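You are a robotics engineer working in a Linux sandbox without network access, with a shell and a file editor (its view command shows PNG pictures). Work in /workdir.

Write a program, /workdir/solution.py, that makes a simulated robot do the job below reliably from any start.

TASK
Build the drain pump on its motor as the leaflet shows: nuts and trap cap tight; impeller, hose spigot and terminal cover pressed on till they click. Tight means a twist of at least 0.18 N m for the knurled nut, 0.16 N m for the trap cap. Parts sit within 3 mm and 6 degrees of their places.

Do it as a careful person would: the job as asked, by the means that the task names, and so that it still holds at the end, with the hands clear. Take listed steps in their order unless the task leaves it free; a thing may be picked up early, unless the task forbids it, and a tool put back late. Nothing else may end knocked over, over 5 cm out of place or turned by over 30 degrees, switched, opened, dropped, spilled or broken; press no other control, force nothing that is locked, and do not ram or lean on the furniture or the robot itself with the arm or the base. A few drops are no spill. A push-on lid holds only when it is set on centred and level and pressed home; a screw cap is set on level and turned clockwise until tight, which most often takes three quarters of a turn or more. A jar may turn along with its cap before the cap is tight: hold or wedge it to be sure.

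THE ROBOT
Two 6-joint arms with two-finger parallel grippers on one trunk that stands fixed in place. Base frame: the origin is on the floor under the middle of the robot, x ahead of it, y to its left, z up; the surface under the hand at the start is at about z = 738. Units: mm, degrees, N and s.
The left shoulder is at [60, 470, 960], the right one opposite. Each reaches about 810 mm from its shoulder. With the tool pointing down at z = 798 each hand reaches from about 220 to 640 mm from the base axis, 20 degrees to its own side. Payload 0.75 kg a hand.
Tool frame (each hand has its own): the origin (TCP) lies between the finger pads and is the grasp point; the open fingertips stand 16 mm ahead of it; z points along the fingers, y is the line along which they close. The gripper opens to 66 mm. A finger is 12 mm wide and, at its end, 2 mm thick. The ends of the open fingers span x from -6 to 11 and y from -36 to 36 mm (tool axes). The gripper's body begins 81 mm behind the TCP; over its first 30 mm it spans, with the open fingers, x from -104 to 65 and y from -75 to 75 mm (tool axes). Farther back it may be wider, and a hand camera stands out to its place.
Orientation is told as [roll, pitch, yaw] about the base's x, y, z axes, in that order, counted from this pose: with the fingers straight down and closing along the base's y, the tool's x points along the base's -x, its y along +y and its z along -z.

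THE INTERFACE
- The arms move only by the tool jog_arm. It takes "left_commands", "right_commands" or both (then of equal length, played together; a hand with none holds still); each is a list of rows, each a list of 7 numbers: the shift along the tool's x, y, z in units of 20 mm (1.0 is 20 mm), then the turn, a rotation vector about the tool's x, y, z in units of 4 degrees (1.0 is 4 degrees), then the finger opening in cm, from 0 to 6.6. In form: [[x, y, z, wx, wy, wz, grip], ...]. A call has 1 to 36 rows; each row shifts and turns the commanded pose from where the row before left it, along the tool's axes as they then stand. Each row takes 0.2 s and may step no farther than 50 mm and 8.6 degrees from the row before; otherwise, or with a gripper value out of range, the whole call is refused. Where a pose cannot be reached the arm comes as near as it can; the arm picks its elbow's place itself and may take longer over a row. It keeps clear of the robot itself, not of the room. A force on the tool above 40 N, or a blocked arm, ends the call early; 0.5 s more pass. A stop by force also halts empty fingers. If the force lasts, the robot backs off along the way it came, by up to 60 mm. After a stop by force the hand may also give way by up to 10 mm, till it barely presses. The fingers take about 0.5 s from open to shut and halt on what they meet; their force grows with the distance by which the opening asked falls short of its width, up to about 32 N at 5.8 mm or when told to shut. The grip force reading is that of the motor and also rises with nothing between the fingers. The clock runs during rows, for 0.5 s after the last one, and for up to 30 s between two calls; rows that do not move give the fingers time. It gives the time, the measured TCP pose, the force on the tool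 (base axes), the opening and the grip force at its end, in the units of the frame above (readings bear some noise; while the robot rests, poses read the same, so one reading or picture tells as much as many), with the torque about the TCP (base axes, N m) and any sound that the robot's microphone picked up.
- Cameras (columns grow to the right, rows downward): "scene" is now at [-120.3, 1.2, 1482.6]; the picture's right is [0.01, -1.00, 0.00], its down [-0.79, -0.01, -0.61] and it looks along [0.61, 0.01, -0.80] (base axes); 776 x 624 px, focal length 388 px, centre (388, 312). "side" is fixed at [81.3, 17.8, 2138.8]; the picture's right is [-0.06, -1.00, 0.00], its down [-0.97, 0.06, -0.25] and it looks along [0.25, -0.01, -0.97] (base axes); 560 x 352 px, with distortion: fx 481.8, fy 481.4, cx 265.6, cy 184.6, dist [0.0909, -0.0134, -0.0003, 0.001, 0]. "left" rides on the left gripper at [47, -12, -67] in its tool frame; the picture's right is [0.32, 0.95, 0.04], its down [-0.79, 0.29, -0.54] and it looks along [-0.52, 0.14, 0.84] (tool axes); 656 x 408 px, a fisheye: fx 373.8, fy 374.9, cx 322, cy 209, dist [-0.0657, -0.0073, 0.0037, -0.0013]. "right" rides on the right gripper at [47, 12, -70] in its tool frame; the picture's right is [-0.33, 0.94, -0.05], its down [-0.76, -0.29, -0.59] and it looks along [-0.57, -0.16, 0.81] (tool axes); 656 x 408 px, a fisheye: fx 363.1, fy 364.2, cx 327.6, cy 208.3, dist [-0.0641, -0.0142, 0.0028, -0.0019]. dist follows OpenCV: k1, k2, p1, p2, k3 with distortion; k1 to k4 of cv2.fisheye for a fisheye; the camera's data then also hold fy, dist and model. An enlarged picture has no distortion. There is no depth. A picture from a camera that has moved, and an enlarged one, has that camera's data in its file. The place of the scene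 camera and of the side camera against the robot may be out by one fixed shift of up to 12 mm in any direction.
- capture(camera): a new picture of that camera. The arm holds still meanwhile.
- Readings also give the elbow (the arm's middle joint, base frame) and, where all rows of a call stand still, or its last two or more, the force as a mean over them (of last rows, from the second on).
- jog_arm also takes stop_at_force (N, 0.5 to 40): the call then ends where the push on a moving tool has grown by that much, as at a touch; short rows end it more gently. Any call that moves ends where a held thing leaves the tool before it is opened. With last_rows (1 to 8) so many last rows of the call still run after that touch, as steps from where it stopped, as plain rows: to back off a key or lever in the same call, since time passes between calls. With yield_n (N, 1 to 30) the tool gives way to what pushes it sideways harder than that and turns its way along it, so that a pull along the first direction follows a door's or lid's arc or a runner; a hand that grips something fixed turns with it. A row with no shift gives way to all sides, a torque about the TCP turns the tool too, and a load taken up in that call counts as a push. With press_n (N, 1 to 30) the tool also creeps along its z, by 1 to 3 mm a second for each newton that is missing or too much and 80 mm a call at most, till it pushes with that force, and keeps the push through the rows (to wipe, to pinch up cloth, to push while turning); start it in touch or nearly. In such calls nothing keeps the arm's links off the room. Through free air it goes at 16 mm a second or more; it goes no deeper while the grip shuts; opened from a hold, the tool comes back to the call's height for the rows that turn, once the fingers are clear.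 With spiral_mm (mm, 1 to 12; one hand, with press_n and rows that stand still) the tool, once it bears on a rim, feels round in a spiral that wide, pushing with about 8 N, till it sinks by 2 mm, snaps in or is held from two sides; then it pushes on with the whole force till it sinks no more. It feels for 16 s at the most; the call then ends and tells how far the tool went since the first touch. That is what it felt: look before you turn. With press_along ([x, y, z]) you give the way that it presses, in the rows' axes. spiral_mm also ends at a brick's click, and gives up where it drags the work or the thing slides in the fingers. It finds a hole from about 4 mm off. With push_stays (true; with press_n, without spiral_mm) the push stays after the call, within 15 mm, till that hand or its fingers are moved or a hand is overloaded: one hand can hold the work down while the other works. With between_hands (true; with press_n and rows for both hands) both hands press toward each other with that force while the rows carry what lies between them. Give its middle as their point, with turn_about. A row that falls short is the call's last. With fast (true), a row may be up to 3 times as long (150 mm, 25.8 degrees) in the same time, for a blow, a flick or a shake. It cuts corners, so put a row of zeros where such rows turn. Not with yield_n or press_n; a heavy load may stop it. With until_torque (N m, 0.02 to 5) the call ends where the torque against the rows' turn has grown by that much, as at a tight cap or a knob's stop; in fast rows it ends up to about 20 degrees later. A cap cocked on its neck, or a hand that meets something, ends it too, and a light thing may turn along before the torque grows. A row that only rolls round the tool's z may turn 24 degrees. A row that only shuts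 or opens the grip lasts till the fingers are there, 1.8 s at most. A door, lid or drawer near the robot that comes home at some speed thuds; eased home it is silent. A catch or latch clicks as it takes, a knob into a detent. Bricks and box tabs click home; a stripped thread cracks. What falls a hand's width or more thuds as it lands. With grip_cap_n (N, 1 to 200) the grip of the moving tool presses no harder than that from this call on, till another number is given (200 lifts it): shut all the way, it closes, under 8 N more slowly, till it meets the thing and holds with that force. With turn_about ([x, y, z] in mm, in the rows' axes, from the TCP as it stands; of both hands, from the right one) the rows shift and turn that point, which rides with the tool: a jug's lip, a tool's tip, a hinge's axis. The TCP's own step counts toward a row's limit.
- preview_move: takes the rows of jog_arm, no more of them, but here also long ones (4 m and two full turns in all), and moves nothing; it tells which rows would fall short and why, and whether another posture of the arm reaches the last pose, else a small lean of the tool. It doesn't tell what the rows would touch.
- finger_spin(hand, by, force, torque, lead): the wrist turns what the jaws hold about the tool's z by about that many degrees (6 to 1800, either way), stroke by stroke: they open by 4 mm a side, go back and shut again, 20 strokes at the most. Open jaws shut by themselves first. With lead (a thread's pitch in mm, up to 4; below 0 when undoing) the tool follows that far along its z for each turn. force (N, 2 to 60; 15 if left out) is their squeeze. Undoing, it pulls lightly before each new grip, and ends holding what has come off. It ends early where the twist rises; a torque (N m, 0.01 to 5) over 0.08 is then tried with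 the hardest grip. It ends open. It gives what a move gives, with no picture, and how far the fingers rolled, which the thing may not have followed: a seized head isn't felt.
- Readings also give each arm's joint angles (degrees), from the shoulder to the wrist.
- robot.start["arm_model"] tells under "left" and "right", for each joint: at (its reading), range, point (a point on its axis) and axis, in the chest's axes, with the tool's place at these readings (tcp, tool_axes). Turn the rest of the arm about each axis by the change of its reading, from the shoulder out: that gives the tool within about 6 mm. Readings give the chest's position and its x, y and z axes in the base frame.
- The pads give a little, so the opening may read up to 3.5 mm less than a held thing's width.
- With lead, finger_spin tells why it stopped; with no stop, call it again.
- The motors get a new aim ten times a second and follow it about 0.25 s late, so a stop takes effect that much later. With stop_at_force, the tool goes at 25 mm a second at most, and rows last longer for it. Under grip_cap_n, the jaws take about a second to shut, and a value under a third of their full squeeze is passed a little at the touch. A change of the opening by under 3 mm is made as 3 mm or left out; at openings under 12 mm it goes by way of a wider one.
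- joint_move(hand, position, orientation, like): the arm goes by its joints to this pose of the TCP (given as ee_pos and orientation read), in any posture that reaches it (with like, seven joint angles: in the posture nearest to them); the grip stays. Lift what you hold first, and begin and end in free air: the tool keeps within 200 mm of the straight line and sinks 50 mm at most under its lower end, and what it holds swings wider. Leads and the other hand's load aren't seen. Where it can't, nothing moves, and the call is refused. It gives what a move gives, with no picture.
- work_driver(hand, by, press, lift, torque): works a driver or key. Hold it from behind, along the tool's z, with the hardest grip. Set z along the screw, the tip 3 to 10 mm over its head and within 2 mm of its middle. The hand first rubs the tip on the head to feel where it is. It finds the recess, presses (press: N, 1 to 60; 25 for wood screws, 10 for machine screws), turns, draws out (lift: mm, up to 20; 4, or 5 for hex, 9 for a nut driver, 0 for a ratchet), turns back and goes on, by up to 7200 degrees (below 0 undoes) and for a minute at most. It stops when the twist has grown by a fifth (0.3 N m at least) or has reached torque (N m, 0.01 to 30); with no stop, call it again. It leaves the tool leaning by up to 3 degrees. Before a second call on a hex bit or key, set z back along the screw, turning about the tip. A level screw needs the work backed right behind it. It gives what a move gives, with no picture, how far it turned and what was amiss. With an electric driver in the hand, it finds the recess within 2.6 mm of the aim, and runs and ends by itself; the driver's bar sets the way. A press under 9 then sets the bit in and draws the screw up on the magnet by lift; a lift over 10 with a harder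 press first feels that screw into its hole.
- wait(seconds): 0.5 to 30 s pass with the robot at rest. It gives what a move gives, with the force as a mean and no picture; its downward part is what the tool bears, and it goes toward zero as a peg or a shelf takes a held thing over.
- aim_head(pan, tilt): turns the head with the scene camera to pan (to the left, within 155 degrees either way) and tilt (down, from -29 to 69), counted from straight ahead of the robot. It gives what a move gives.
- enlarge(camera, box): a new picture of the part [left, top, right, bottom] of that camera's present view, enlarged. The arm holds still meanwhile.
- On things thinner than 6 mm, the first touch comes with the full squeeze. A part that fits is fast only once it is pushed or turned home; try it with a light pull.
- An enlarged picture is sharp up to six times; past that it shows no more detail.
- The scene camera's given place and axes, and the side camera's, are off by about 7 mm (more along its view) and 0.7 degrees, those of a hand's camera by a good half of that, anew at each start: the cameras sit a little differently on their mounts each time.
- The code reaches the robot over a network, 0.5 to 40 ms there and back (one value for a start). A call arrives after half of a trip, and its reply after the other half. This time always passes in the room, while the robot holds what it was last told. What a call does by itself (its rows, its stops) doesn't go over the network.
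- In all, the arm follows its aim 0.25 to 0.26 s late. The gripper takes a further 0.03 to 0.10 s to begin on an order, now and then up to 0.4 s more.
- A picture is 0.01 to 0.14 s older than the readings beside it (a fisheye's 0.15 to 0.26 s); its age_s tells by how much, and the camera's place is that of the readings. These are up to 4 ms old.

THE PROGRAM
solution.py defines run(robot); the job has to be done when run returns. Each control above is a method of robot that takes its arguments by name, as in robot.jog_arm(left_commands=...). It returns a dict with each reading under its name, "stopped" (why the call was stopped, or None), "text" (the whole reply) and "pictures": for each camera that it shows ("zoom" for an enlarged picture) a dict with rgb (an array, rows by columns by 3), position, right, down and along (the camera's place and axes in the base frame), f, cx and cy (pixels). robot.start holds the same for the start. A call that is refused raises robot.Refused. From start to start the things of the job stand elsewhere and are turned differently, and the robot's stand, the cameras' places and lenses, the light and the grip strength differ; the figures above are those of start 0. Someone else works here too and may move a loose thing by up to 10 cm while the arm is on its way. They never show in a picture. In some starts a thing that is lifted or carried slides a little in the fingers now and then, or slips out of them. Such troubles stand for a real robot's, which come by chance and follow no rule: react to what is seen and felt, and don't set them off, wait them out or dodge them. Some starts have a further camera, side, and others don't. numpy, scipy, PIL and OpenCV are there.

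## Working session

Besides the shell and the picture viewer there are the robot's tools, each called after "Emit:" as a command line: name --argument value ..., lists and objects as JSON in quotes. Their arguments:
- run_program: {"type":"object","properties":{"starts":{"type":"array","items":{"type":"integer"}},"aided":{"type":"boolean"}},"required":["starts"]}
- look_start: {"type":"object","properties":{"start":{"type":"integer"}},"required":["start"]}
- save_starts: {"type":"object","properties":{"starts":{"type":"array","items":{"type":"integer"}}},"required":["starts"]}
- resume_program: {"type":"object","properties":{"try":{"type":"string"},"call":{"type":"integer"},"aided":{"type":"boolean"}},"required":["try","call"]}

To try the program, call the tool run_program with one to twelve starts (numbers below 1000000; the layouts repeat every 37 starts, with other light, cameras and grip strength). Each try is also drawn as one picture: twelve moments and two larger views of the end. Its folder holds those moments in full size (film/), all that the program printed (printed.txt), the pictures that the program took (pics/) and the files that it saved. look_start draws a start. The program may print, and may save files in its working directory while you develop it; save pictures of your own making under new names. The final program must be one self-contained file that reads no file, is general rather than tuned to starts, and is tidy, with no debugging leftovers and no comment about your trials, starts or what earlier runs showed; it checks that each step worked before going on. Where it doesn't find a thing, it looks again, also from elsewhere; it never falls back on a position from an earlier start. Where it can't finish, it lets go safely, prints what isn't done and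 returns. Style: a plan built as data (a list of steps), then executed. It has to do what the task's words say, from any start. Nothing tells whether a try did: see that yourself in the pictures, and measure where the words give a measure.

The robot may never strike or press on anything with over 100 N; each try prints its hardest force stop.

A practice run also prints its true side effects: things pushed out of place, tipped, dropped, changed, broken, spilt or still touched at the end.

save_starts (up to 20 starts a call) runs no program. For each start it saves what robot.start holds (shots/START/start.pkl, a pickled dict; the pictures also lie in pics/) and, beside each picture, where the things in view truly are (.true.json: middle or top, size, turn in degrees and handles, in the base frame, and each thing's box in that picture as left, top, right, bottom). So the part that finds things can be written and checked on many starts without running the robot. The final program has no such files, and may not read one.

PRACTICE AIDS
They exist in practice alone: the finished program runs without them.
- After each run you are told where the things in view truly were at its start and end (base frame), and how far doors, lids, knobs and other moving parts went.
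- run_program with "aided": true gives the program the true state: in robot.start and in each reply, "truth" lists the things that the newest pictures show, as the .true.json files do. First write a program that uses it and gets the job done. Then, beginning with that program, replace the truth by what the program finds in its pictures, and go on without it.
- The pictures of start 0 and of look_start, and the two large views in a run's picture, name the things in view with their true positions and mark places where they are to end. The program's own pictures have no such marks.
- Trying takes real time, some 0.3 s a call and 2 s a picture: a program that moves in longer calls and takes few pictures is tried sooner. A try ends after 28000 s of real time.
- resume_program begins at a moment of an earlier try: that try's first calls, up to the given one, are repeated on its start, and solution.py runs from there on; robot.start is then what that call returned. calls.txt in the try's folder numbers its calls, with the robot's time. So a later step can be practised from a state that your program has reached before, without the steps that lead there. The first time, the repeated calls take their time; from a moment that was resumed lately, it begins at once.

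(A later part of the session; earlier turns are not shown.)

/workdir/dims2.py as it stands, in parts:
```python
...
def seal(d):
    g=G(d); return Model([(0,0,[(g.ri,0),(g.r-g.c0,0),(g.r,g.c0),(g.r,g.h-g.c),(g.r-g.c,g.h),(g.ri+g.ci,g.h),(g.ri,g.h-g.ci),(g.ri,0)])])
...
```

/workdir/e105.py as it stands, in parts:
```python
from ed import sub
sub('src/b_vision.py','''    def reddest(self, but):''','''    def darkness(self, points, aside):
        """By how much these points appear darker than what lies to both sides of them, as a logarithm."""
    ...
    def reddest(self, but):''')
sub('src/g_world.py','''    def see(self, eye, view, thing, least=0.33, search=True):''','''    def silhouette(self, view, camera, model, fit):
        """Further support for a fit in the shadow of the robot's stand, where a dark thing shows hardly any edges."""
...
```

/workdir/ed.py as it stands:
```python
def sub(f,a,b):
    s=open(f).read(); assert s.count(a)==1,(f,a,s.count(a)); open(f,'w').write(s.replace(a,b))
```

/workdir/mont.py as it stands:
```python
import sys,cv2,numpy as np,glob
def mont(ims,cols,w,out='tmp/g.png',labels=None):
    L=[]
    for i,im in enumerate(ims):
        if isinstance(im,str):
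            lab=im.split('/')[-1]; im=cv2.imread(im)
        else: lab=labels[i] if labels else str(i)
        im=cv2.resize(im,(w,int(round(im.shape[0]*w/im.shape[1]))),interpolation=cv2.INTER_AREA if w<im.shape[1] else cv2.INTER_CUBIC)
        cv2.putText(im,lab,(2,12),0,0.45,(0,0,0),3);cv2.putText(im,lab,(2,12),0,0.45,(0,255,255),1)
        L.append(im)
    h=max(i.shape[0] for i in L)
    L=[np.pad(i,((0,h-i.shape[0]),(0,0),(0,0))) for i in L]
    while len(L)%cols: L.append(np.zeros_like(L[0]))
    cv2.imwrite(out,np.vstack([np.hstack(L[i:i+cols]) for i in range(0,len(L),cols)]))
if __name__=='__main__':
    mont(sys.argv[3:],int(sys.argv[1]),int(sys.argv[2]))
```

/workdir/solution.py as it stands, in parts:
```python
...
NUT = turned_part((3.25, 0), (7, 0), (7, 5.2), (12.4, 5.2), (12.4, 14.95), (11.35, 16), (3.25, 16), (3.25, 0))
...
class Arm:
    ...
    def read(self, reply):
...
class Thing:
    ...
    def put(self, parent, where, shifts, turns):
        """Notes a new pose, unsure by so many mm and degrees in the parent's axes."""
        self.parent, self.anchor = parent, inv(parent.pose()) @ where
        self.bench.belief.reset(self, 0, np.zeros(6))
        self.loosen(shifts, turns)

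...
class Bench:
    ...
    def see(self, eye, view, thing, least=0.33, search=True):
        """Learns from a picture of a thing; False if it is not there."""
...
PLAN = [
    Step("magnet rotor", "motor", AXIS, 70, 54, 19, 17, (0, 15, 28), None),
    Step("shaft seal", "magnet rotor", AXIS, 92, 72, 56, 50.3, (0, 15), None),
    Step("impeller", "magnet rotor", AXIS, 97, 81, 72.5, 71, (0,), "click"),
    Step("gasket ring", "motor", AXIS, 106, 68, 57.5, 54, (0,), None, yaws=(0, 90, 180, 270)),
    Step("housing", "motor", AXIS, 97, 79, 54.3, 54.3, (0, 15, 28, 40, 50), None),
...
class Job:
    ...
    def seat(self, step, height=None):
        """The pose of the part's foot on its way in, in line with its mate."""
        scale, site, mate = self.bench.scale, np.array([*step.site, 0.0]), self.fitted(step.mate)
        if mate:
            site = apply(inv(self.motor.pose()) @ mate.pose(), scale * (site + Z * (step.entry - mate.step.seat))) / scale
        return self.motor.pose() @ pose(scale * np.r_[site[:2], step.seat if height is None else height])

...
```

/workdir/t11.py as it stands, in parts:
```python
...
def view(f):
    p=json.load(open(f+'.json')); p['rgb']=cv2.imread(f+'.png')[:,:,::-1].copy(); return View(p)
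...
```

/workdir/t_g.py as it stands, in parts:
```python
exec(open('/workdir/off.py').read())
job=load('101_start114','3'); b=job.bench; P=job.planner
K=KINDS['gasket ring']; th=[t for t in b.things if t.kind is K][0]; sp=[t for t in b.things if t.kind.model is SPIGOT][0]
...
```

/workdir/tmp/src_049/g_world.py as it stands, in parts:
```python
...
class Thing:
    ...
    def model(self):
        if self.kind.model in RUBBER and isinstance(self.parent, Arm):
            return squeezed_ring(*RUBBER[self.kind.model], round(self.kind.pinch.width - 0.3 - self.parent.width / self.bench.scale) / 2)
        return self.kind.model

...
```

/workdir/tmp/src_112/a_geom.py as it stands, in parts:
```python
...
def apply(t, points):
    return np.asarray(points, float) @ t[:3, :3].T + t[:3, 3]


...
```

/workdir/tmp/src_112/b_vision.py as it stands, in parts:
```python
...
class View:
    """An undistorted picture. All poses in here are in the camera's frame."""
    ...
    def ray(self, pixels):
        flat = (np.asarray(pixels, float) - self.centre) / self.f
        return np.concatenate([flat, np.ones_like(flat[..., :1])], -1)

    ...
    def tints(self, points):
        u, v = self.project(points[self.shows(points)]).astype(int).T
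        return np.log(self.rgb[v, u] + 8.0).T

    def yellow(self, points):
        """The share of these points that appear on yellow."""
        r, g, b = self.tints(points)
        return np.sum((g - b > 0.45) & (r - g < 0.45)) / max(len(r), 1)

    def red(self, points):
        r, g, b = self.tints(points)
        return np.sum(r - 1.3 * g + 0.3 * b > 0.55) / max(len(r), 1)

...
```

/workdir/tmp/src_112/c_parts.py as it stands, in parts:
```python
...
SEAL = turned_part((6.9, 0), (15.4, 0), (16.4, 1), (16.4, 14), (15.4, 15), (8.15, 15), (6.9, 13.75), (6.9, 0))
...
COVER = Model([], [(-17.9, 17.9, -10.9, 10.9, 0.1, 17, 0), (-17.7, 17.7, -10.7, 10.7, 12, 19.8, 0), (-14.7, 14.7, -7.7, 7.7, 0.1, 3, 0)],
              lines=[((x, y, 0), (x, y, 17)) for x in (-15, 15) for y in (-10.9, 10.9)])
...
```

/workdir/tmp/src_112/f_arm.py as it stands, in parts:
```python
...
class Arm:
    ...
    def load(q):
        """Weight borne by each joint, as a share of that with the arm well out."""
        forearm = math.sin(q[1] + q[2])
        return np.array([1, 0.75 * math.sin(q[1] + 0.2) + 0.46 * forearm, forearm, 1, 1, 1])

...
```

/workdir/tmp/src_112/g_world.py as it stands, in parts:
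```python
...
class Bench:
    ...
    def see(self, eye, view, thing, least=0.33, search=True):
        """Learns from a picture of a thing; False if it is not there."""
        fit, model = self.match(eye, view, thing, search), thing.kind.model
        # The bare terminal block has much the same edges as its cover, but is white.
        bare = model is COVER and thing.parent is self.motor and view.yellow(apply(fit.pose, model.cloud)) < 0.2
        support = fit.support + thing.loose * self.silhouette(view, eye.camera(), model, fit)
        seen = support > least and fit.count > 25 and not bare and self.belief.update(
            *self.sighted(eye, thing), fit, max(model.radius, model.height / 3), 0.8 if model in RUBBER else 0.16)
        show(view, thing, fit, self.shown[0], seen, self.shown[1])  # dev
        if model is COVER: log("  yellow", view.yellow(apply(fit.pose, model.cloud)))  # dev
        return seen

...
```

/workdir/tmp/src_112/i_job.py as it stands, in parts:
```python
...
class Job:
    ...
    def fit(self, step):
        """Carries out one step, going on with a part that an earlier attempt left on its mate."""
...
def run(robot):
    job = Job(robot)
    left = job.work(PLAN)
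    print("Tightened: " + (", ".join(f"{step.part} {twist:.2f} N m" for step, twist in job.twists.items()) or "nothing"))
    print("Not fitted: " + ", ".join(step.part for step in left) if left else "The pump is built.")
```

Emit:
run_program --starts '[130,132,133,134,135,136]'

```text
start 130: the program ran to its end; ended at 745 s after 531 calls; force stops 0; side effects: none; picture: runs/112_start130/film.png
truly, at the start (base frame, mm): pump motor middle [560.0, 68.0, 784.0], turned 43.0 degrees; magnet rotor middle [351.0, -122.0, 761.0], turned 150.0 degrees; shaft seal middle [416.0, -233.0, 738.0]; gasket ring middle [400.0, 375.0, 734.0]; pump housing middle [652.0, 287.0, 766.0], turned 53.0 degrees; check valve middle [321.0, -388.0, 743.0], turned -172.0 degrees; coin strainer middle [633.0, -419.0, 749.0], turned -57.0 degrees; impeller middle [449.0, 498.0, 741.0], turned 126.0 degrees; knurled nut middle [412.0, -22.0, 738.0], turned -128.0 degrees; knurled nut middle [356.0, -290.0, 738.0], turned -99.0 degrees; knurled nut middle [513.0, -211.0, 738.0], turned -50.0 degrees; hose spigot middle [535.0, -148.0, 746.0], turned 67.0 degrees; trap cap middle [511.0, 443.0, 744.0], turned -89.0 degrees; terminal cover middle [460.0, -203.0, 740.0], turned 161.0 degrees; rotor block middle [428.0, 196.0, 759.0], turned -120.0 degrees
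truly, at the end (base frame, mm): pump motor middle [387.0, -113.0, 784.0], turned 42.0 degrees; magnet rotor middle [379.0, -104.0, 775.0], turned 84.0 degrees; shaft seal middle [432.0, -474.0, 738.0]; gasket ring middle [400.0, 375.0, 734.0]; pump housing middle [652.0, 287.0, 766.0], turned 53.0 degrees; check valve middle [321.0, -388.0, 743.0], turned -172.0 degrees; coin strainer middle [633.0, -419.0, 749.0], turned -57.0 degrees; impeller middle [449.0, 498.0, 741.0], turned 126.0 degrees; knurled nut middle [517.0, -411.0, 738.0], turned -143.0 degrees; knurled nut middle [356.0, -290.0, 738.0], turned -99.0 degrees; knurled nut middle [513.0, -211.0, 738.0], turned -50.0 degrees; hose spigot middle [512.0, -497.0, 746.0], turned -135.0 degrees; trap cap middle [511.0, 443.0, 744.0], turned -89.0 degrees; terminal cover middle [421.0, -375.0, 740.0], turned -151.0 degrees
Trouble: the shaft seal is not where it was.
Trouble: the shaft seal is not where it was.
Trouble: the shaft seal is not where it was.
Trouble: the shaft seal is not where it was.
Trouble: the shaft seal is not where it was.
Trouble: the shaft seal is not where it was.
Trouble: the shaft seal is not where it was.
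Trouble: the shaft seal is not where it was.
Trouble: the shaft seal is not where it was.
Giving up: too many attempts have failed.
Tightened: nothing
Not fitted: shaft seal, impeller, gasket ring, housing, knurled nut, knurled nut, knurled nut, check valve, hose spigot, coin strainer, trap cap, terminal cover

start 132: the program ran to its end; ended at 1633 s after 1170 calls; force stops 0; side effects: none; picture: runs/112_start132/film.png
truly, at the start (base frame, mm): pump motor middle [469.0, -118.0, 790.0], turned 178.0 degrees; magnet rotor middle [462.0, 161.0, 764.0], turned -154.0 degrees; shaft seal middle [345.0, -294.0, 738.0]; gasket ring middle [407.0, 392.0, 734.0]; pump housing middle [586.0, 137.0, 770.0], turned -121.0 degrees; check valve middle [517.0, -414.0, 744.0], turned 135.0 degrees; coin strainer middle [528.0, -308.0, 751.0], turned -153.0 degrees; impeller middle [384.0, -458.0, 742.0], turned 135.0 degrees; knurled nut middle [351.0, 204.0, 739.0], turned 18.0 degrees; knurled nut middle [424.0, 262.0, 739.0], turned 161.0 degrees; knurled nut middle [419.0, -258.0, 739.0], turned 160.0 degrees; hose spigot middle [614.0, -107.0, 748.0], turned -127.0 degrees; trap cap middle [439.0, -329.0, 746.0], turned -172.0 degrees; terminal cover middle [303.0, -379.0, 741.0], turned 136.0 degrees; rotor block middle [371.0, 114.0, 741.0], turned -64.0 degrees
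truly, at the end (base frame, mm): pump motor middle [430.0, -158.0, 790.0], turned 166.0 degrees; magnet rotor middle [427.0, -170.0, 780.0], turned 147.0 degrees; shaft seal middle [429.0, -170.0, 790.0]; gasket ring middle [428.0, -169.0, 790.0]; pump housing middle [418.0, -181.0, 825.0], turned 166.0 degrees; check valve middle [366.0, -185.0, 839.0], turned 151.0 degrees; coin strainer middle [427.0, -170.0, 856.0], turned -120.0 degrees; impeller middle [427.0, -170.0, 814.0], turned -148.0 degrees; knurled nut middle [386.0, -124.0, 844.0], turned -33.0 degrees; knurled nut middle [484.0, -148.0, 844.0], turned 173.0 degrees; knurled nut middle [413.0, -230.0, 844.0], turned -104.0 degrees; hose spigot middle [365.0, -185.0, 852.0], turned -56.0 degrees; trap cap middle [427.0, -170.0, 867.0], turned -146.0 degrees; terminal cover middle [444.0, -98.0, 788.0], turned 167.0 degrees
Trouble: the gasket ring is not in the hand as it was.
Tightened: knurled nut 0.33 N m, knurled nut 0.34 N m, knurled nut 0.28 N m, trap cap 0.24 N m
The pump is built.

start 133: the program ran to its end; ended at 1498 s after 1059 calls; force stops 0; side effects: none; picture: runs/112_start133/film.png
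truly, at the start (base frame, mm): pump motor middle [454.0, 29.0, 804.0], turned -87.0 degrees; magnet rotor middle [411.0, 431.0, 779.0], turned -150.0 degrees; shaft seal middle [352.0, -315.0, 755.0]; gasket ring middle [515.0, 399.0, 752.0]; pump housing middle [483.0, 216.0, 785.0], turned 161.0 degrees; check valve middle [248.0, 118.0, 761.0], turned -178.0 degrees; coin strainer middle [396.0, -139.0, 768.0], turned -58.0 degrees; impeller middle [497.0, -160.0, 759.0], turned 62.0 degrees; knurled nut middle [311.0, -149.0, 756.0], turned 161.0 degrees; knurled nut middle [331.0, 432.0, 756.0], turned -158.0 degrees; knurled nut middle [262.0, 353.0, 756.0], turned -92.0 degrees; hose spigot middle [361.0, -232.0, 764.0], turned -70.0 degrees; trap cap middle [426.0, -280.0, 762.0], turned 67.0 degrees; terminal cover middle [270.0, -54.0, 758.0], turned -165.0 degrees; rotor block middle [350.0, 232.0, 777.0], turned -99.0 degrees
truly, at the end (base frame, mm): pump motor middle [382.0, 129.0, 804.0], turned -69.0 degrees; magnet rotor middle [393.0, 133.0, 795.0], turned 139.0 degrees; shaft seal middle [393.0, 132.0, 804.0]; gasket ring middle [394.0, 132.0, 805.0]; pump housing middle [408.0, 133.0, 838.0], turned -69.0 degrees; check valve middle [439.0, 94.0, 850.0], turned -38.0 degrees; coin strainer middle [394.0, 134.0, 867.0], turned -83.0 degrees; impeller middle [393.0, 133.0, 827.0], turned -117.0 degrees; knurled nut middle [345.0, 166.0, 855.0], turned -115.0 degrees; knurled nut middle [448.0, 153.0, 855.0], turned 19.0 degrees; knurled nut middle [379.0, 76.0, 855.0], turned -177.0 degrees; hose spigot middle [439.0, 94.0, 863.0], turned 91.0 degrees; trap cap middle [394.0, 134.0, 877.0], turned -140.0 degrees; terminal cover middle [327.0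, 108.0, 803.0], turned 111.0 degrees; rotor block middle [350.0, 232.0, 777.0], turned -99.0 degrees
Trouble: the hose spigot is not where it was.
Tightened: knurled nut 0.26 N m, knurled nut 0.26 N m, knurled nut 0.26 N m, trap cap 0.24 N m
The pump is built.

start 134: the program ran to its end; ended at 1435 s after 1022 calls; force stops 0; side effects: none; picture: runs/112_start134/film.png
truly, at the start (base frame, mm): pump motor middle [435.0, 79.0, 804.0], turned 29.0 degrees; magnet rotor middle [331.0, -92.0, 779.0], turned -25.0 degrees; shaft seal middle [553.0, 535.0, 754.0]; gasket ring middle [494.0, 448.0, 751.0]; pump housing middle [478.0, 305.0, 785.0], turned 90.0 degrees; check valve middle [311.0, 43.0, 760.0], turned 125.0 degrees; coin strainer middle [575.0, -62.0, 767.0], turned 162.0 degrees; impeller middle [405.0, 423.0, 758.0], turned -13.0 degrees; knurled nut middle [416.0, -210.0, 755.0], turned -54.0 degrees; knurled nut middle [427.0, -116.0, 755.0], turned 60.0 degrees; knurled nut middle [491.0, -208.0, 755.0], turned 43.0 degrees; hose spigot middle [559.0, -287.0, 763.0], turned 105.0 degrees; trap cap middle [394.0, -323.0, 761.0], turned -35.0 degrees; terminal cover middle [344.0, -167.0, 757.0], turned -130.0 degrees; rotor block middle [352.0, 321.0, 757.0], turned -72.0 degrees
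truly, at the end (base frame, mm): pump motor middle [402.0, 129.0, 804.0], turned 18.0 degrees; magnet rotor middle [399.0, 141.0, 794.0], turned -59.0 degrees; shaft seal middle [399.0, 142.0, 804.0]; gasket ring middle [399.0, 140.0, 804.0]; pump housing middle [400.0, 154.0, 838.0], turned 19.0 degrees; check valve middle [440.0, 185.0, 851.0], turned 6.0 degrees; coin strainer middle [399.0, 140.0, 868.0], turned 105.0 degrees; impeller middle [399.0, 141.0, 827.0], turned -33.0 degrees; knurled nut middle [455.0, 123.0, 856.0], turned 26.0 degrees; knurled nut middle [380.0, 197.0, 856.0], turned 0.0 degrees; knurled nut middle [363.0, 93.0, 856.0], turned 35.0 degrees; hose spigot middle [441.0, 185.0, 864.0], turned -33.0 degrees; trap cap middle [398.0, 140.0, 878.0], turned 118.0 degrees; terminal cover middle [420.0, 73.0, 802.0], turned 17.0 degrees; rotor block middle [352.0, 321.0, 757.0], turned -72.0 degrees
Tightened: knurled nut 0.26 N m, knurled nut 0.36 N m, knurled nut 0.26 N m, trap cap 0.24 N m
The pump is built.

start 135: the program ran to its end; ended at 1400 s after 1013 calls; force stops 0; side effects: none; picture: runs/112_start135/film.png
truly, at the start (base frame, mm): pump motor middle [391.0, -98.0, 792.0], turned -67.0 degrees; magnet rotor middle [380.0, 143.0, 768.0], turned -71.0 degrees; shaft seal middle [491.0, -369.0, 744.0]; gasket ring middle [626.0, 241.0, 741.0]; pump housing middle [514.0, 96.0, 773.0], turned 166.0 degrees; check valve middle [341.0, -263.0, 750.0], turned 114.0 degrees; coin strainer middle [645.0, -164.0, 756.0], turned -173.0 degrees; impeller middle [592.0, -149.0, 748.0], turned 146.0 degrees; knurled nut middle [465.0, -413.0, 745.0], turned 43.0 degrees; knurled nut middle [591.0, -403.0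, 745.0], turned 99.0 degrees; knurled nut middle [384.0, 306.0, 745.0], turned 115.0 degrees; hose spigot middle [552.0, -291.0, 753.0], turned -25.0 degrees; trap cap middle [280.0, 260.0, 751.0], turned -53.0 degrees; terminal cover middle [336.0, -376.0, 747.0], turned 166.0 degrees; rotor block middle [342.0, 87.0, 766.0], turned -121.0 degrees
truly, at the end (base frame, mm): pump motor middle [372.0, -122.0, 792.0], turned -72.0 degrees; magnet rotor middle [383.0, -118.0, 783.0], turned -14.0 degrees; shaft seal middle [383.0, -120.0, 792.0]; gasket ring middle [383.0, -118.0, 793.0]; pump housing middle [397.0, -120.0, 825.0], turned -72.0 degrees; check valve middle [427.0, -159.0, 838.0], turned 42.0 degrees; coin strainer middle [385.0, -119.0, 854.0], turned 150.0 degrees; impeller middle [383.0, -118.0, 815.0], turned 153.0 degrees; knurled nut middle [366.0, -173.0, 842.0], turned 120.0 degrees; knurled nut middle [438.0, -100.0, 842.0], turned 133.0 degrees; knurled nut middle [337.0, -84.0, 842.0], turned 95.0 degrees; hose spigot middle [427.0, -160.0, 850.0], turned -71.0 degrees; trap cap middle [384.0, -119.0, 864.0], turned -127.0 degrees; terminal cover middle [317.0, -140.0, 791.0], turned 108.0 degrees
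Trouble: the impeller is not where it was.
Tightened: knurled nut 0.27 N m, knurled nut 0.28 N m, knurled nut 0.27 N m, trap cap 0.26 N m
The pump is built.

start 136: the program ran to its end; ended at 1557 s after 1158 calls; force stops 0; side effects: none; picture: runs/112_start136/film.png
truly, at the start (base frame, mm): pump motor middle [461.0, 81.0, 785.0], turned -97.0 degrees; magnet rotor middle [487.0, 348.0, 761.0], turned -174.0 degrees; shaft seal middle [439.0, -91.0, 738.0]; gasket ring middle [560.0, 536.0, 735.0]; pump housing middle [587.0, 334.0, 767.0], turned -102.0 degrees; check valve middle [361.0, -47.0, 743.0], turned -28.0 degrees; coin strainer middle [360.0, -126.0, 750.0], turned 101.0 degrees; impeller middle [469.0, 471.0, 741.0], turned 4.0 degrees; knurled nut middle [497.0, -201.0, 738.0], turned 172.0 degrees; knurled nut middle [440.0, 196.0, 738.0], turned 166.0 degrees; knurled nut middle [666.0, -192.0, 738.0], turned -124.0 degrees; hose spigot middle [556.0, -43.0, 746.0], turned -23.0 degrees; trap cap middle [581.0, -362.0, 744.0], turned -100.0 degrees; terminal cover middle [436.0, -253.0, 740.0], turned 94.0 degrees; rotor block middle [439.0, 277.0, 759.0], turned -49.0 degrees
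truly, at the end (base frame, mm): pump motor middle [407.0, 144.0, 785.0], turned -117.0 degrees; magnet rotor middle [417.0, 138.0, 776.0], turned 143.0 degrees; shaft seal middle [416.0, 139.0, 785.0]; gasket ring middle [418.0, 138.0, 786.0]; pump housing middle [426.0, 128.0, 818.0], turned -117.0 degrees; check valve middle [419.0, 80.0, 830.0], turned -40.0 degrees; coin strainer middle [418.0, 138.0, 846.0], turned 75.0 degrees; impeller middle [417.0, 138.0, 807.0], turned -71.0 degrees; knurled nut middle [367.0, 112.0, 835.0], turned -132.0 degrees; knurled nut middle [468.0, 113.0, 835.0], turned 97.0 degrees; knurled nut middle [409.0, 194.0, 835.0], turned 113.0 degrees; hose spigot middle [419.0, 80.0, 842.0], turned -52.0 degrees; trap cap middle [418.0, 138.0, 856.0], turned -58.0 degrees; terminal cover middle [357.0, 169.0, 784.0], turned 64.0 degrees; rotor block middle [439.0, 277.0, 759.0], turned -49.0 degrees
Trouble: the trap cap is not on its thread.
Trouble: the trap cap is not on its thread.
Tightened: knurled nut 0.26 N m, knurled nut 0.27 N m, knurled nut 0.27 N m, trap cap 0.59 N m
The pump is built.
```

```bash
cd /workdir && python - <<'EOF'
import glob,json,re,subprocess
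fs=[]
for f in sorted(glob.glob('/workdir/runs/112_start130/pics/*_zoom.json'),key=lambda f:int(re.findall(r'(\d+)_zoom',f)[0])):
    d=json.load(open(f)); p=d['position']
    if p[2]<1100 and p[1]<-380: fs.append(f); print(f.split('/')[-1][:-10],[round(x) for x in p],end='; ')
subprocess.run(['python','mont.py','3','420']+[f[:-4]+'png' for f in fs[-3:]])
EOF
cat src/e_est.py
```

```text
114 [377, -386, 888]; 117 [378, -386, 844]; 136 [474, -459, 871]; 139 [473, -458, 828]; 186 [413, -430, 884]; 189 [413, -430, 840]; 207 [492, -451, 891]; 210 [492, -450, 846]; 295 [396, -448, 856]; 

# ---------------------------------------------------------------- what is known, and how well

class Belief:
    """One Kalman filter over the errors of arms and cameras and the places of the things."""

    def __init__(self):
        self.state, self.covariance, self.slots = np.zeros(0), np.zeros((0, 0)), {}

    def __getitem__(self, key):
        return self.state[self.slots[key]]

    def reset(self, key, value, deviation):
        if key not in self.slots:
            self.slots[key] = len(self.state) + np.arange(len(deviation))
            self.state = np.r_[self.state, np.zeros(len(deviation))]
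            self.covariance = np.pad(self.covariance, (0, len(deviation)))
        at = self.slots[key]
        self.state[at] = value
        self.covariance[at] = self.covariance[:, at] = 0
        self.loosen(key, deviation)

    def deviation(self, key):
        return np.sqrt(self.covariance.diagonal()[self.slots[key]])

    def loosen(self, key, deviation):
        self.covariance[self.slots[key], self.slots[key]] += np.square(deviation)

    def fade(self, key, share, deviation):
        at = self.slots[key]
        self.state[at] *= share
        self.covariance[at] *= share
        self.covariance[:, at] *= share
        self.loosen(key, np.multiply(deviation, math.sqrt(1 - share ** 2)))

    def _slope(self, predict, keys):
        back, slope = inv(predict()), np.zeros((6, len(self.state)))
        for i in np.concatenate([self.slots[key] for key in keys]):
            self.state[i] += 1e-5
            slope[:, i] = untwist(back @ predict()) * 1e5
            self.state[i] -= 1e-5
        return slope

    def spread(self, predict, keys):
        """Twists of one standard deviation of a predicted pose."""
        slope = self._slope(predict, keys)
        sizes, axes = np.linalg.eigh(slope @ self.covariance @ slope.T)
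        return axes * np.sqrt(np.maximum(sizes, 1e-12))

    def update(self, predict, keys, fit, size, blur=0.16):
        """Takes in the fitted pose of a model of this size that is true to `blur` mm, unless it contradicts the belief."""
        sizes, axes = np.linalg.eigh(fit.information)
        whiten, before = (axes * np.sqrt(np.maximum(sizes, 0))).T, self.state.copy()
        errors = blur * whiten @ np.c_[np.diag([0.5, 0.5, 1.0, *[0.7 / size] * 3]), np.r_[inv(fit.pose)[:3, 3] / size, 0, 0, 0]]
        noise = np.eye(6) + errors @ errors.T
        for _ in range(4):
            slope = whiten @ self._slope(predict, keys)
            miss = whiten @ untwist(inv(predict()) @ fit.pose) + slope @ (self.state - before)
            weight = np.linalg.inv(slope @ self.covariance @ slope.T + noise)
            gain = self.covariance @ slope.T @ weight
            step = before + gain @ miss - self.state
            self.state += step
            if norm(slope @ step) < 30:
                break
        if miss @ weight @ miss > 45:
            self.state = before
            return False
        keep = np.eye(len(before)) - gain @ slope
        self.covariance = keep @ self.covariance @ keep.T + gain @ noise @ gain.T
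        return True
```

View /workdir/tmp/g.png

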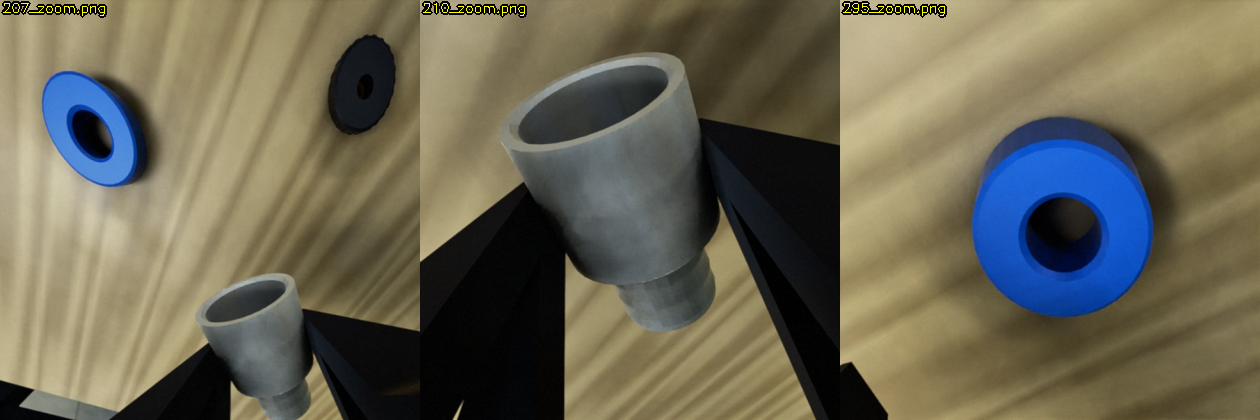

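```bash
cd /workdir && python - <<'EOF'
import glob,json,re,subprocess
fs=[]
for f in sorted(glob.glob('/workdir/runs/112_start130/pics/*_zoom.json'),key=lambda f:int(re.findall(r'(\d+)_zoom',f)[0])):
    d=json.load(open(f)); p=d['position']; n=int(f.split('/')[-1][:-10])
    if p[2]<1100 and n>285: fs.append(f); print(n,[round(x) for x in p],end='; ')
sc=sorted(glob.glob('/workdir/runs/112_start130/pics/*_scene.png'))[-1]
subprocess.run(['python','mont.py','3','420',sc]+[f[:-4]+'png' for f in fs[-2:]])
EOF
cat runs/112_start130/pics/295_zoom.json
```

```text
286 [340, -126, 917]; 291 [278, -91, 939]; 295 [396, -448, 856]; 304 [401, -152, 913]; 307 [383, -126, 921]; 316 [381, -120, 919]; 321 [382, -212, 936]; 325 [344, -168, 890]; 343 [336, -134, 967]; 347 [278, -110, 939]; 351 [380, -212, 939]; 356 [344, -170, 887]; 374 [337, -135, 968]; 378 [279, -110, 940]; 382 [381, -212, 939]; 386 [345, -167, 889]; 405 [337, -136, 971]; 409 [279, -108, 938]; 413 [381, -212, 939]; 417 [347, -167, 901]; 436 [337, -136, 970]; 440 [279, -114, 939]; 444 [376, -213, 937]; 448 [347, -171, 899]; 467 [340, -141, 970]; 471 [279, -114, 939]; 475 [381, -213, 938]; 479 [346, -164, 892]; 498 [338, -134, 970]; 502 [278, -111, 939]; 506 [383, -212, 938]; 510 [346, -168, 890]; 529 [336, -134, 969]; 533 [277, -108, 938]; 537 [380, -212, 938]; 541 [345, -165, 890]; 560 [336, -135, 966]; 564 [279, -111, 939]; 568 [381, -212, 938]; 572 [343, -166, 889]; {"position": [396.5, -447.9, 856.4], "right": [0.5042, 0.8589, 0.0893], "down": [0.6385, -0.4405, 0.6311], "along": [0.5814, -0.2611, -0.7706], "f": 980.2, "cx": 432.5, "cy": 711.0, "age_s": 0.167}
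```

View /workdir/tmp/g.png

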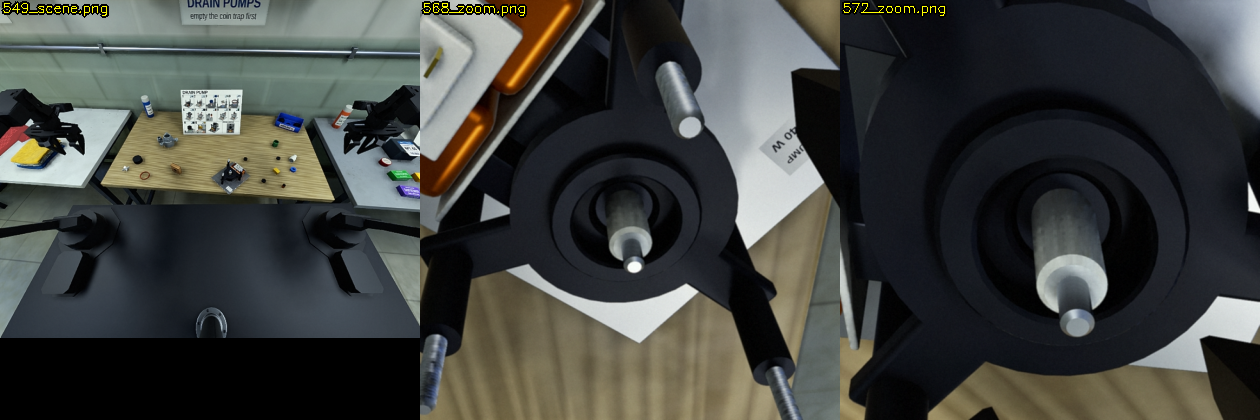

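```bash
cd /workdir && cat > e113.py <<'EOF'
from ed import sub
sub('src/b_vision.py','''    def red(self, points):
''','''    def blue(self, points):
        r, _, b = self.tints(points)
        return np.sum(b - r > 0.7) / max(len(r), 1)

    def red(self, points):
''')
sub('src/g_world.py','''        # The bare terminal block has much the same edges as its cover, but is white.
        bare = model is COVER and thing.parent is self.motor and view.yellow(apply(fit.pose, model.cloud)) < 0.2
''','''        # The bare terminal block has much the same edges as its cover, and the empty bore as the seal.
        colour = {COVER: view.yellow, SEAL: view.blue}.get(model)
        bare = colour and not thing.loose and colour(apply(fit.pose, model.cloud)) < 0.2
''')
EOF
python e113.py; python mont.py 3 400 runs/112_start130/pics/{304,307,316}_zoom.png; grep -h -B1 yellow runs/101_start*/log.txt runs/087*/log.txt | grep -A1 " Arm " | grep yellow | awk '{print $4}' | sort -n | head -3; python - <<'EOF'
import glob,json,numpy as np
from PIL import Image
for n in (568,572):
    a=np.log(np.array(Image.open('/workdir/runs/112_start130/pics/%d_zoom.png'%n).convert('RGB'))[200:480,200:480]+8.); print(n,np.percentile(a[...,2]-a[...,0],[50,90,99]).round(2))
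for run in sorted(glob.glob('/workdir/runs/11[12]_start*'))+sorted(glob.glob('/workdir/runs/108_start*')):
    best=(0,)
    for f in sorted(glob.glob(run+'/pics/[1-4]??_zoom.png'))[::3]:
        if json.load(open(f[:-3]+'json'))['position'][2]>1100: continue
        a=np.log(np.array(Image.open(f).convert('RGB'))[::4,::4]+8.); d=a[...,2]-a[...,0]; m=(d>0.45)&(a[...,2]>4.0)
        if m.sum()>best[0]: best=(m.sum(),np.percentile(d[m],[10,50]).round(2))
    print(run[-12:],best)
EOF
```

```text
0.83
0.84
0.84
568 [0.19 0.25 0.37]
572 [0.2  0.31 0.42]
111_start124 (np.int64(3808), array([1.03, 1.52]))
111_start125 (np.int64(1238), array([1.3 , 1.76]))
111_start126 (np.int64(3835), array([1.05, 1.45]))
111_start127 (np.int64(887), array([0.71, 0.93]))
111_start128 (np.int64(3359), array([1.14, 1.9 ]))
111_start129 (np.int64(4665), array([1.13, 1.44]))
/111_start71 (np.int64(3334), array([0.68, 1.3 ]))
112_start130 (np.int64(6245), array([1.46, 2.21]))
112_start132 (np.int64(3603), array([0.73, 1.66]))
112_start133 (np.int64(3579), array([0.86, 1.43]))
112_start134 (np.int64(3562), array([0.85, 1.19]))
112_start135 (np.int64(1235), array([1.48, 2.06]))
112_start136 (np.int64(3370), array([1.16, 1.42]))
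108_start121 (np.int64(3797), array([0.95, 2.01]))
108_start122 (np.int64(4364), array([0.92, 1.08]))
108_start123 (np.int64(3129), array([1.09, 1.46]))
/108_start34 (np.int64(3681), array([0.9, 2.4]))
/108_start35 (np.int64(3296), array([1.46, 2.27]))
/108_start36 (np.int64(3556), array([0.89, 1.51]))
/108_start69 (np.int64(975), array([1.16, 1.55]))
```

View /workdir/tmp/g.png

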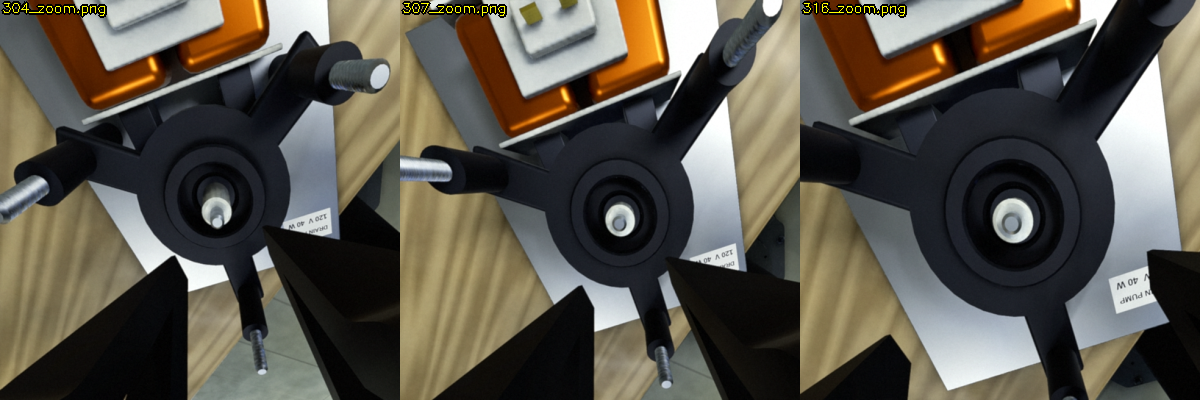

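```bash
cd /workdir && sed -i 's/np.sum(b - r > 0.7)/np.sum(b - r > 0.55)/' src/b_vision.py && cat > t_h.py <<'EOF'
exec(open('/workdir/off.py').read())
import json
from PIL import Image
job=load('101_start114','1'); b=job.bench
d=json.load(open('runs/112_start130/pics/295_zoom.json')); d['rgb']=np.array(Image.open('runs/112_start130/pics/295_zoom.png').convert('RGB')); v=View(d)
print(v.blue(v.ray([[330,250],[300,400],[30,30]])*100), v.blue(np.array([[0,0,-5.]])))
for t in [t for t in b.things if t.kind.model in (SEAL,COVER,NUT)][:5]:
    a=b.see(job.arms[0],v,t); t.put(job.motor,job.seat(PLAN[1]),1,1); print(t.kind.name,a,b.see(job.arms[0],v,t))
EOF
sed -i 's/^job=/show=lambda *a:0\njob=/' t_h.py; python t_h.py | grep -v yellow; python build.py final && cp solution.py tmp/final_113.py && rm -rf tmp/src_113 && cp -r src tmp/src_113 && grep -nE "# dev|log\(\"|truth|checkpoint|open\(|DEV" solution.py
```

```text
0.6666666666666666 0.0
knurled nut False False
knurled nut False False
knurled nut False False
terminal cover False False
shaft seal False False
import ok 2269 lines
```

Emit:
run_program --starts '[137,148,149,150,167]'

```text
start 137: the program ran to its end; ended at 1974 s after 1366 calls; force stops 0; side effects: none; picture: runs/113_start137/film.png
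truly, at the start (base frame, mm): pump motor middle [409.0, 135.0, 800.0], turned -86.0 degrees; magnet rotor middle [347.0, 314.0, 775.0], turned -79.0 degrees; shaft seal middle [499.0, 7.0, 752.0]; gasket ring middle [238.0, 444.0, 749.0]; pump housing middle [486.0, 325.0, 781.0], turned 31.0 degrees; check valve middle [253.0, -6.0, 757.0], turned 163.0 degrees; coin strainer middle [391.0, -159.0, 764.0], turned -171.0 degrees; impeller middle [423.0, 4.0, 755.0], turned 72.0 degrees; knurled nut middle [257.0, -311.0, 753.0], turned -102.0 degrees; knurled nut middle [258.0, 104.0, 753.0], turned -147.0 degrees; knurled nut middle [410.0, -102.0, 753.0], turned 49.0 degrees; hose spigot middle [402.0, 550.0, 761.0], turned 12.0 degrees; trap cap middle [330.0, -80.0, 759.0], turned 15.0 degrees; terminal cover middle [476.0, -126.0, 755.0], turned 56.0 degrees; rotor block middle [259.0, 312.0, 755.0], turned -74.0 degrees
truly, at the end (base frame, mm): pump motor middle [405.0, 141.0, 800.0], turned -86.0 degrees; magnet rotor middle [417.0, 142.0, 791.0], turned -120.0 degrees; shaft seal middle [415.0, 141.0, 800.0]; gasket ring middle [417.0, 143.0, 800.0]; pump housing middle [430.0, 138.0, 833.0], turned -86.0 degrees; check valve middle [449.0, 93.0, 845.0], turned -72.0 degrees; coin strainer middle [418.0, 143.0, 861.0], turned -129.0 degrees; impeller middle [417.0, 142.0, 822.0], turned 50.0 degrees; knurled nut middle [381.0, 186.0, 850.0], turned -74.0 degrees; knurled nut middle [474.0, 146.0, 850.0], turned 26.0 degrees; knurled nut middle [387.0, 93.0, 850.0], turned 96.0 degrees; hose spigot middle [449.0, 93.0, 857.0], turned -6.0 degrees; trap cap middle [417.0, 143.0, 871.0], turned 1.0 degrees; terminal cover middle [348.0, 137.0, 798.0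], turned 95.0 degrees; rotor block middle [259.0, 312.0, 755.0], turned -74.0 degrees
Trouble: the left arm was stopped in row 1 (left hand): the held thing left the tool; the commanded pose is now the measured one.
Trouble: the left arm was stopped in row 2 (left hand): the held thing left the tool; the commanded pose is now the measured one.
Trouble: the left arm was stopped in row 6 (left hand): the held thing left the tool; the commanded pose is now the measured one.
Trouble: the housing is not in the hand as it was.
Trouble: the left arm was stopped in row 4 (left hand): the held thing left the tool; the commanded pose is now the measured one.
Tightened: knurled nut 0.28 N m, knurled nut 0.32 N m, knurled nut 0.29 N m, trap cap 0.26 N m
The pump is built.

start 148: the program ran to its end; ended at 1620 s after 1146 calls; force stops 0; side effects: none; picture: runs/113_start148/film.png
truly, at the start (base frame, mm): pump motor middle [507.0, -54.0, 796.0], turned 87.0 degrees; magnet rotor middle [453.0, 54.0, 770.0], turned 55.0 degrees; shaft seal middle [367.0, -342.0, 746.0]; gasket ring middle [343.0, 322.0, 742.0]; pump housing middle [629.0, 175.0, 776.0], turned -157.0 degrees; check valve middle [437.0, -190.0, 751.0], turned 127.0 degrees; coin strainer middle [389.0, -230.0, 758.0], turned 20.0 degrees; impeller middle [314.0, -90.0, 749.0], turned 75.0 degrees; knurled nut middle [501.0, -404.0, 746.0], turned -140.0 degrees; knurled nut middle [351.0, -13.0, 746.0], turned 32.0 degrees; knurled nut middle [315.0, -311.0, 746.0], turned -152.0 degrees; hose spigot middle [585.0, 367.0, 755.0], turned -65.0 degrees; trap cap middle [565.0, -214.0, 753.0], turned -40.0 degrees; terminal cover middle [437.0, 140.0, 748.0], turned -31.0 degrees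; rotor block middle [353.0, 61.0, 748.0], turned -73.0 degrees
truly, at the end (base frame, mm): pump motor middle [398.0, -142.0, 796.0], turned 80.0 degrees; magnet rotor middle [385.0, -140.0, 787.0], turned -56.0 degrees; shaft seal middle [386.0, -141.0, 796.0]; gasket ring middle [386.0, -140.0, 797.0]; pump housing middle [375.0, -132.0, 831.0], turned 81.0 degrees; check valve middle [366.0, -81.0, 844.0], turned -94.0 degrees; coin strainer middle [387.0, -140.0, 862.0], turned 145.0 degrees; impeller middle [385.0, -140.0, 820.0], turned 37.0 degrees; knurled nut middle [326.0, -129.0, 849.0], turned 3.0 degrees; knurled nut middle [412.0, -195.0, 850.0], turned 141.0 degrees; knurled nut middle [428.0, -96.0, 850.0], turned 76.0 degrees; hose spigot middle [366.0, -80.0, 858.0], turned 173.0 degrees; trap cap middle [386.0, -140.0, 873.0], turned -127.0 degrees; terminal cover middle [458.0, -152.0, 795.0], turned 79.0 degrees
Tightened: knurled nut 0.27 N m, knurled nut 0.33 N m, knurled nut 0.27 N m, trap cap 0.26 N m
The pump is built.

start 149: the program ran to its end; ended at 1358 s after 983 calls; force stops 0; side effects: none; picture: runs/113_start149/film.png
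truly, at the start (base frame, mm): pump motor middle [409.0, -9.0, 798.0], turned 90.0 degrees; magnet rotor middle [287.0, 277.0, 774.0], turned -37.0 degrees; shaft seal middle [383.0, -306.0, 751.0]; gasket ring middle [336.0, 397.0, 747.0]; pump housing middle [528.0, 209.0, 780.0], turned 87.0 degrees; check valve middle [539.0, -285.0, 756.0], turned -9.0 degrees; coin strainer middle [422.0, -414.0, 763.0], turned -139.0 degrees; impeller middle [569.0, -31.0, 754.0], turned -152.0 degrees; knurled nut middle [397.0, 132.0, 751.0], turned 165.0 degrees; knurled nut middle [353.0, -145.0, 751.0], turned 133.0 degrees; knurled nut middle [382.0, 183.0, 751.0], turned 50.0 degrees; hose spigot middle [530.0, -141.0, 759.0], turned -50.0 degrees; trap cap middle [291.0, -495.0, 757.0], turned -15.0 degrees; terminal cover middle [466.0, -344.0, 753.0], turned -106.0 degrees; rotor block middle [319.0, 147.0, 772.0], turned 97.0 degrees
truly, at the end (base frame, mm): pump motor middle [347.0, -77.0, 798.0], turned 109.0 degrees; magnet rotor middle [335.0, -81.0, 789.0], turned -34.0 degrees; shaft seal middle [335.0, -80.0, 798.0]; gasket ring middle [335.0, -81.0, 799.0]; pump housing middle [322.0, -81.0, 831.0], turned 109.0 degrees; check valve middle [292.0, -42.0, 844.0], turned 131.0 degrees; coin strainer middle [336.0, -83.0, 860.0], turned -47.0 degrees; impeller middle [335.0, -81.0, 821.0], turned -27.0 degrees; knurled nut middle [351.0, -26.0, 849.0], turned 33.0 degrees; knurled nut middle [281.0, -100.0, 849.0], turned 44.0 degrees; knurled nut middle [382.0, -114.0, 849.0], turned -36.0 degrees; hose spigot middle [292.0, -42.0, 856.0], turned -31.0 degrees; trap cap middle [336.0, -82.0, 870.0], turned 122.0 degrees; terminal cover middle [400.0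, -58.0, 797.0], turned 111.0 degrees
Tightened: knurled nut 0.27 N m, knurled nut 0.28 N m, knurled nut 0.27 N m, trap cap 0.25 N m
The pump is built.

start 150: the program ran to its end; ended at 1488 s after 1057 calls; force stops 0; side effects: none; picture: runs/113_start150/film.png
truly, at the start (base frame, mm): pump motor middle [366.0, -43.0, 806.0], turned 87.0 degrees; magnet rotor middle [317.0, 391.0, 778.0], turned 15.0 degrees; shaft seal middle [345.0, -280.0, 752.0]; gasket ring middle [475.0, 308.0, 747.0]; pump housing middle [489.0, 125.0, 785.0], turned 82.0 degrees; check valve middle [366.0, 96.0, 758.0], turned -90.0 degrees; coin strainer middle [572.0, -119.0, 765.0], turned -45.0 degrees; impeller middle [342.0, -441.0, 755.0], turned 41.0 degrees; knurled nut middle [451.0, 443.0, 752.0], turned 34.0 degrees; knurled nut middle [403.0, 191.0, 752.0], turned 102.0 degrees; knurled nut middle [231.0, -289.0, 752.0], turned -34.0 degrees; hose spigot middle [244.0, -339.0, 761.0], turned -176.0 degrees; trap cap middle [558.0, -414.0, 759.0], turned 13.0 degrees; terminal cover middle [417.0, -258.0, 754.0], turned 31.0 degrees; rotor block middle [331.0, 216.0, 754.0], turned -129.0 degrees
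truly, at the end (base frame, mm): pump motor middle [342.0, -76.0, 806.0], turned 95.0 degrees; magnet rotor middle [329.0, -77.0, 795.0], turned 6.0 degrees; shaft seal middle [327.0, -76.0, 806.0]; gasket ring middle [327.0, -78.0, 806.0]; pump housing middle [313.0, -72.0, 843.0], turned 96.0 degrees; check valve middle [290.0, -21.0, 857.0], turned -98.0 degrees; coin strainer middle [327.0, -76.0, 875.0], turned 67.0 degrees; impeller middle [329.0, -77.0, 831.0], turned 141.0 degrees; knurled nut middle [360.0, -20.0, 862.0], turned -127.0 degrees; knurled nut middle [370.0, -126.0, 862.0], turned -174.0 degrees; knurled nut middle [264.0, -83.0, 862.0], turned 74.0 degrees; hose spigot middle [290.0, -21.0, 871.0], turned -18.0 degrees; trap cap middle [327.0, -76.0, 887.0], turned 118.0 degrees; terminal cover middle [406.0, -69.0, 804.0], turned -83.0 degrees; rotor block middle [331.0, 216.0, 754.0], turned -129.0 degrees
Trouble: the terminal cover is not where it was.
Tightened: knurled nut 0.28 N m, knurled nut 0.39 N m, knurled nut 0.28 N m, trap cap 0.30 N m
The pump is built.

start 167: the program ran to its end; ended at 1768 s after 1279 calls; force stops 0; side effects: none; picture: runs/113_start167/film.png
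truly, at the start (base frame, mm): pump motor middle [560.0, 68.0, 784.0], turned 43.0 degrees; magnet rotor middle [351.0, -122.0, 761.0], turned 150.0 degrees; shaft seal middle [416.0, -233.0, 738.0]; gasket ring middle [400.0, 375.0, 734.0]; pump housing middle [652.0, 287.0, 766.0], turned 53.0 degrees; check valve middle [321.0, -388.0, 743.0], turned -172.0 degrees; coin strainer middle [633.0, -419.0, 749.0], turned -57.0 degrees; impeller middle [449.0, 498.0, 741.0], turned 126.0 degrees; knurled nut middle [412.0, -22.0, 738.0], turned -128.0 degrees; knurled nut middle [356.0, -290.0, 738.0], turned -99.0 degrees; knurled nut middle [513.0, -211.0, 738.0], turned -50.0 degrees; hose spigot middle [535.0, -148.0, 746.0], turned 67.0 degrees; trap cap middle [511.0, 443.0, 744.0], turned -89.0 degrees; terminal cover middle [460.0, -203.0, 740.0], turned 161.0 degrees; rotor block middle [428.0, 196.0, 759.0], turned -120.0 degrees
truly, at the end (base frame, mm): pump motor middle [380.0, -124.0, 784.0], turned 39.0 degrees; magnet rotor middle [373.0, -115.0, 775.0], turned 172.0 degrees; shaft seal middle [374.0, -115.0, 784.0]; gasket ring middle [373.0, -115.0, 785.0]; pump housing middle [369.0, -103.0, 817.0], turned 39.0 degrees; check valve middle [394.0, -62.0, 829.0], turned -101.0 degrees; coin strainer middle [373.0, -116.0, 845.0], turned 40.0 degrees; impeller middle [373.0, -115.0, 806.0], turned 171.0 degrees; knurled nut middle [357.0, -169.0, 833.0], turned -117.0 degrees; knurled nut middle [429.0, -111.0, 833.0], turned -63.0 degrees; knurled nut middle [338.0, -72.0, 833.0], turned -104.0 degrees; hose spigot middle [395.0, -62.0, 841.0], turned 11.0 degrees; trap cap middle [372.0, -116.0, 854.0], turned 75.0 degrees; terminal cover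 middle [415.0, -167.0, 783.0], turned -140.0 degrees
Trouble: the impeller is not where it was.
Tightened: knurled nut 0.28 N m, knurled nut 0.30 N m, knurled nut 0.26 N m, trap cap 0.25 N m
The pump is built.
```

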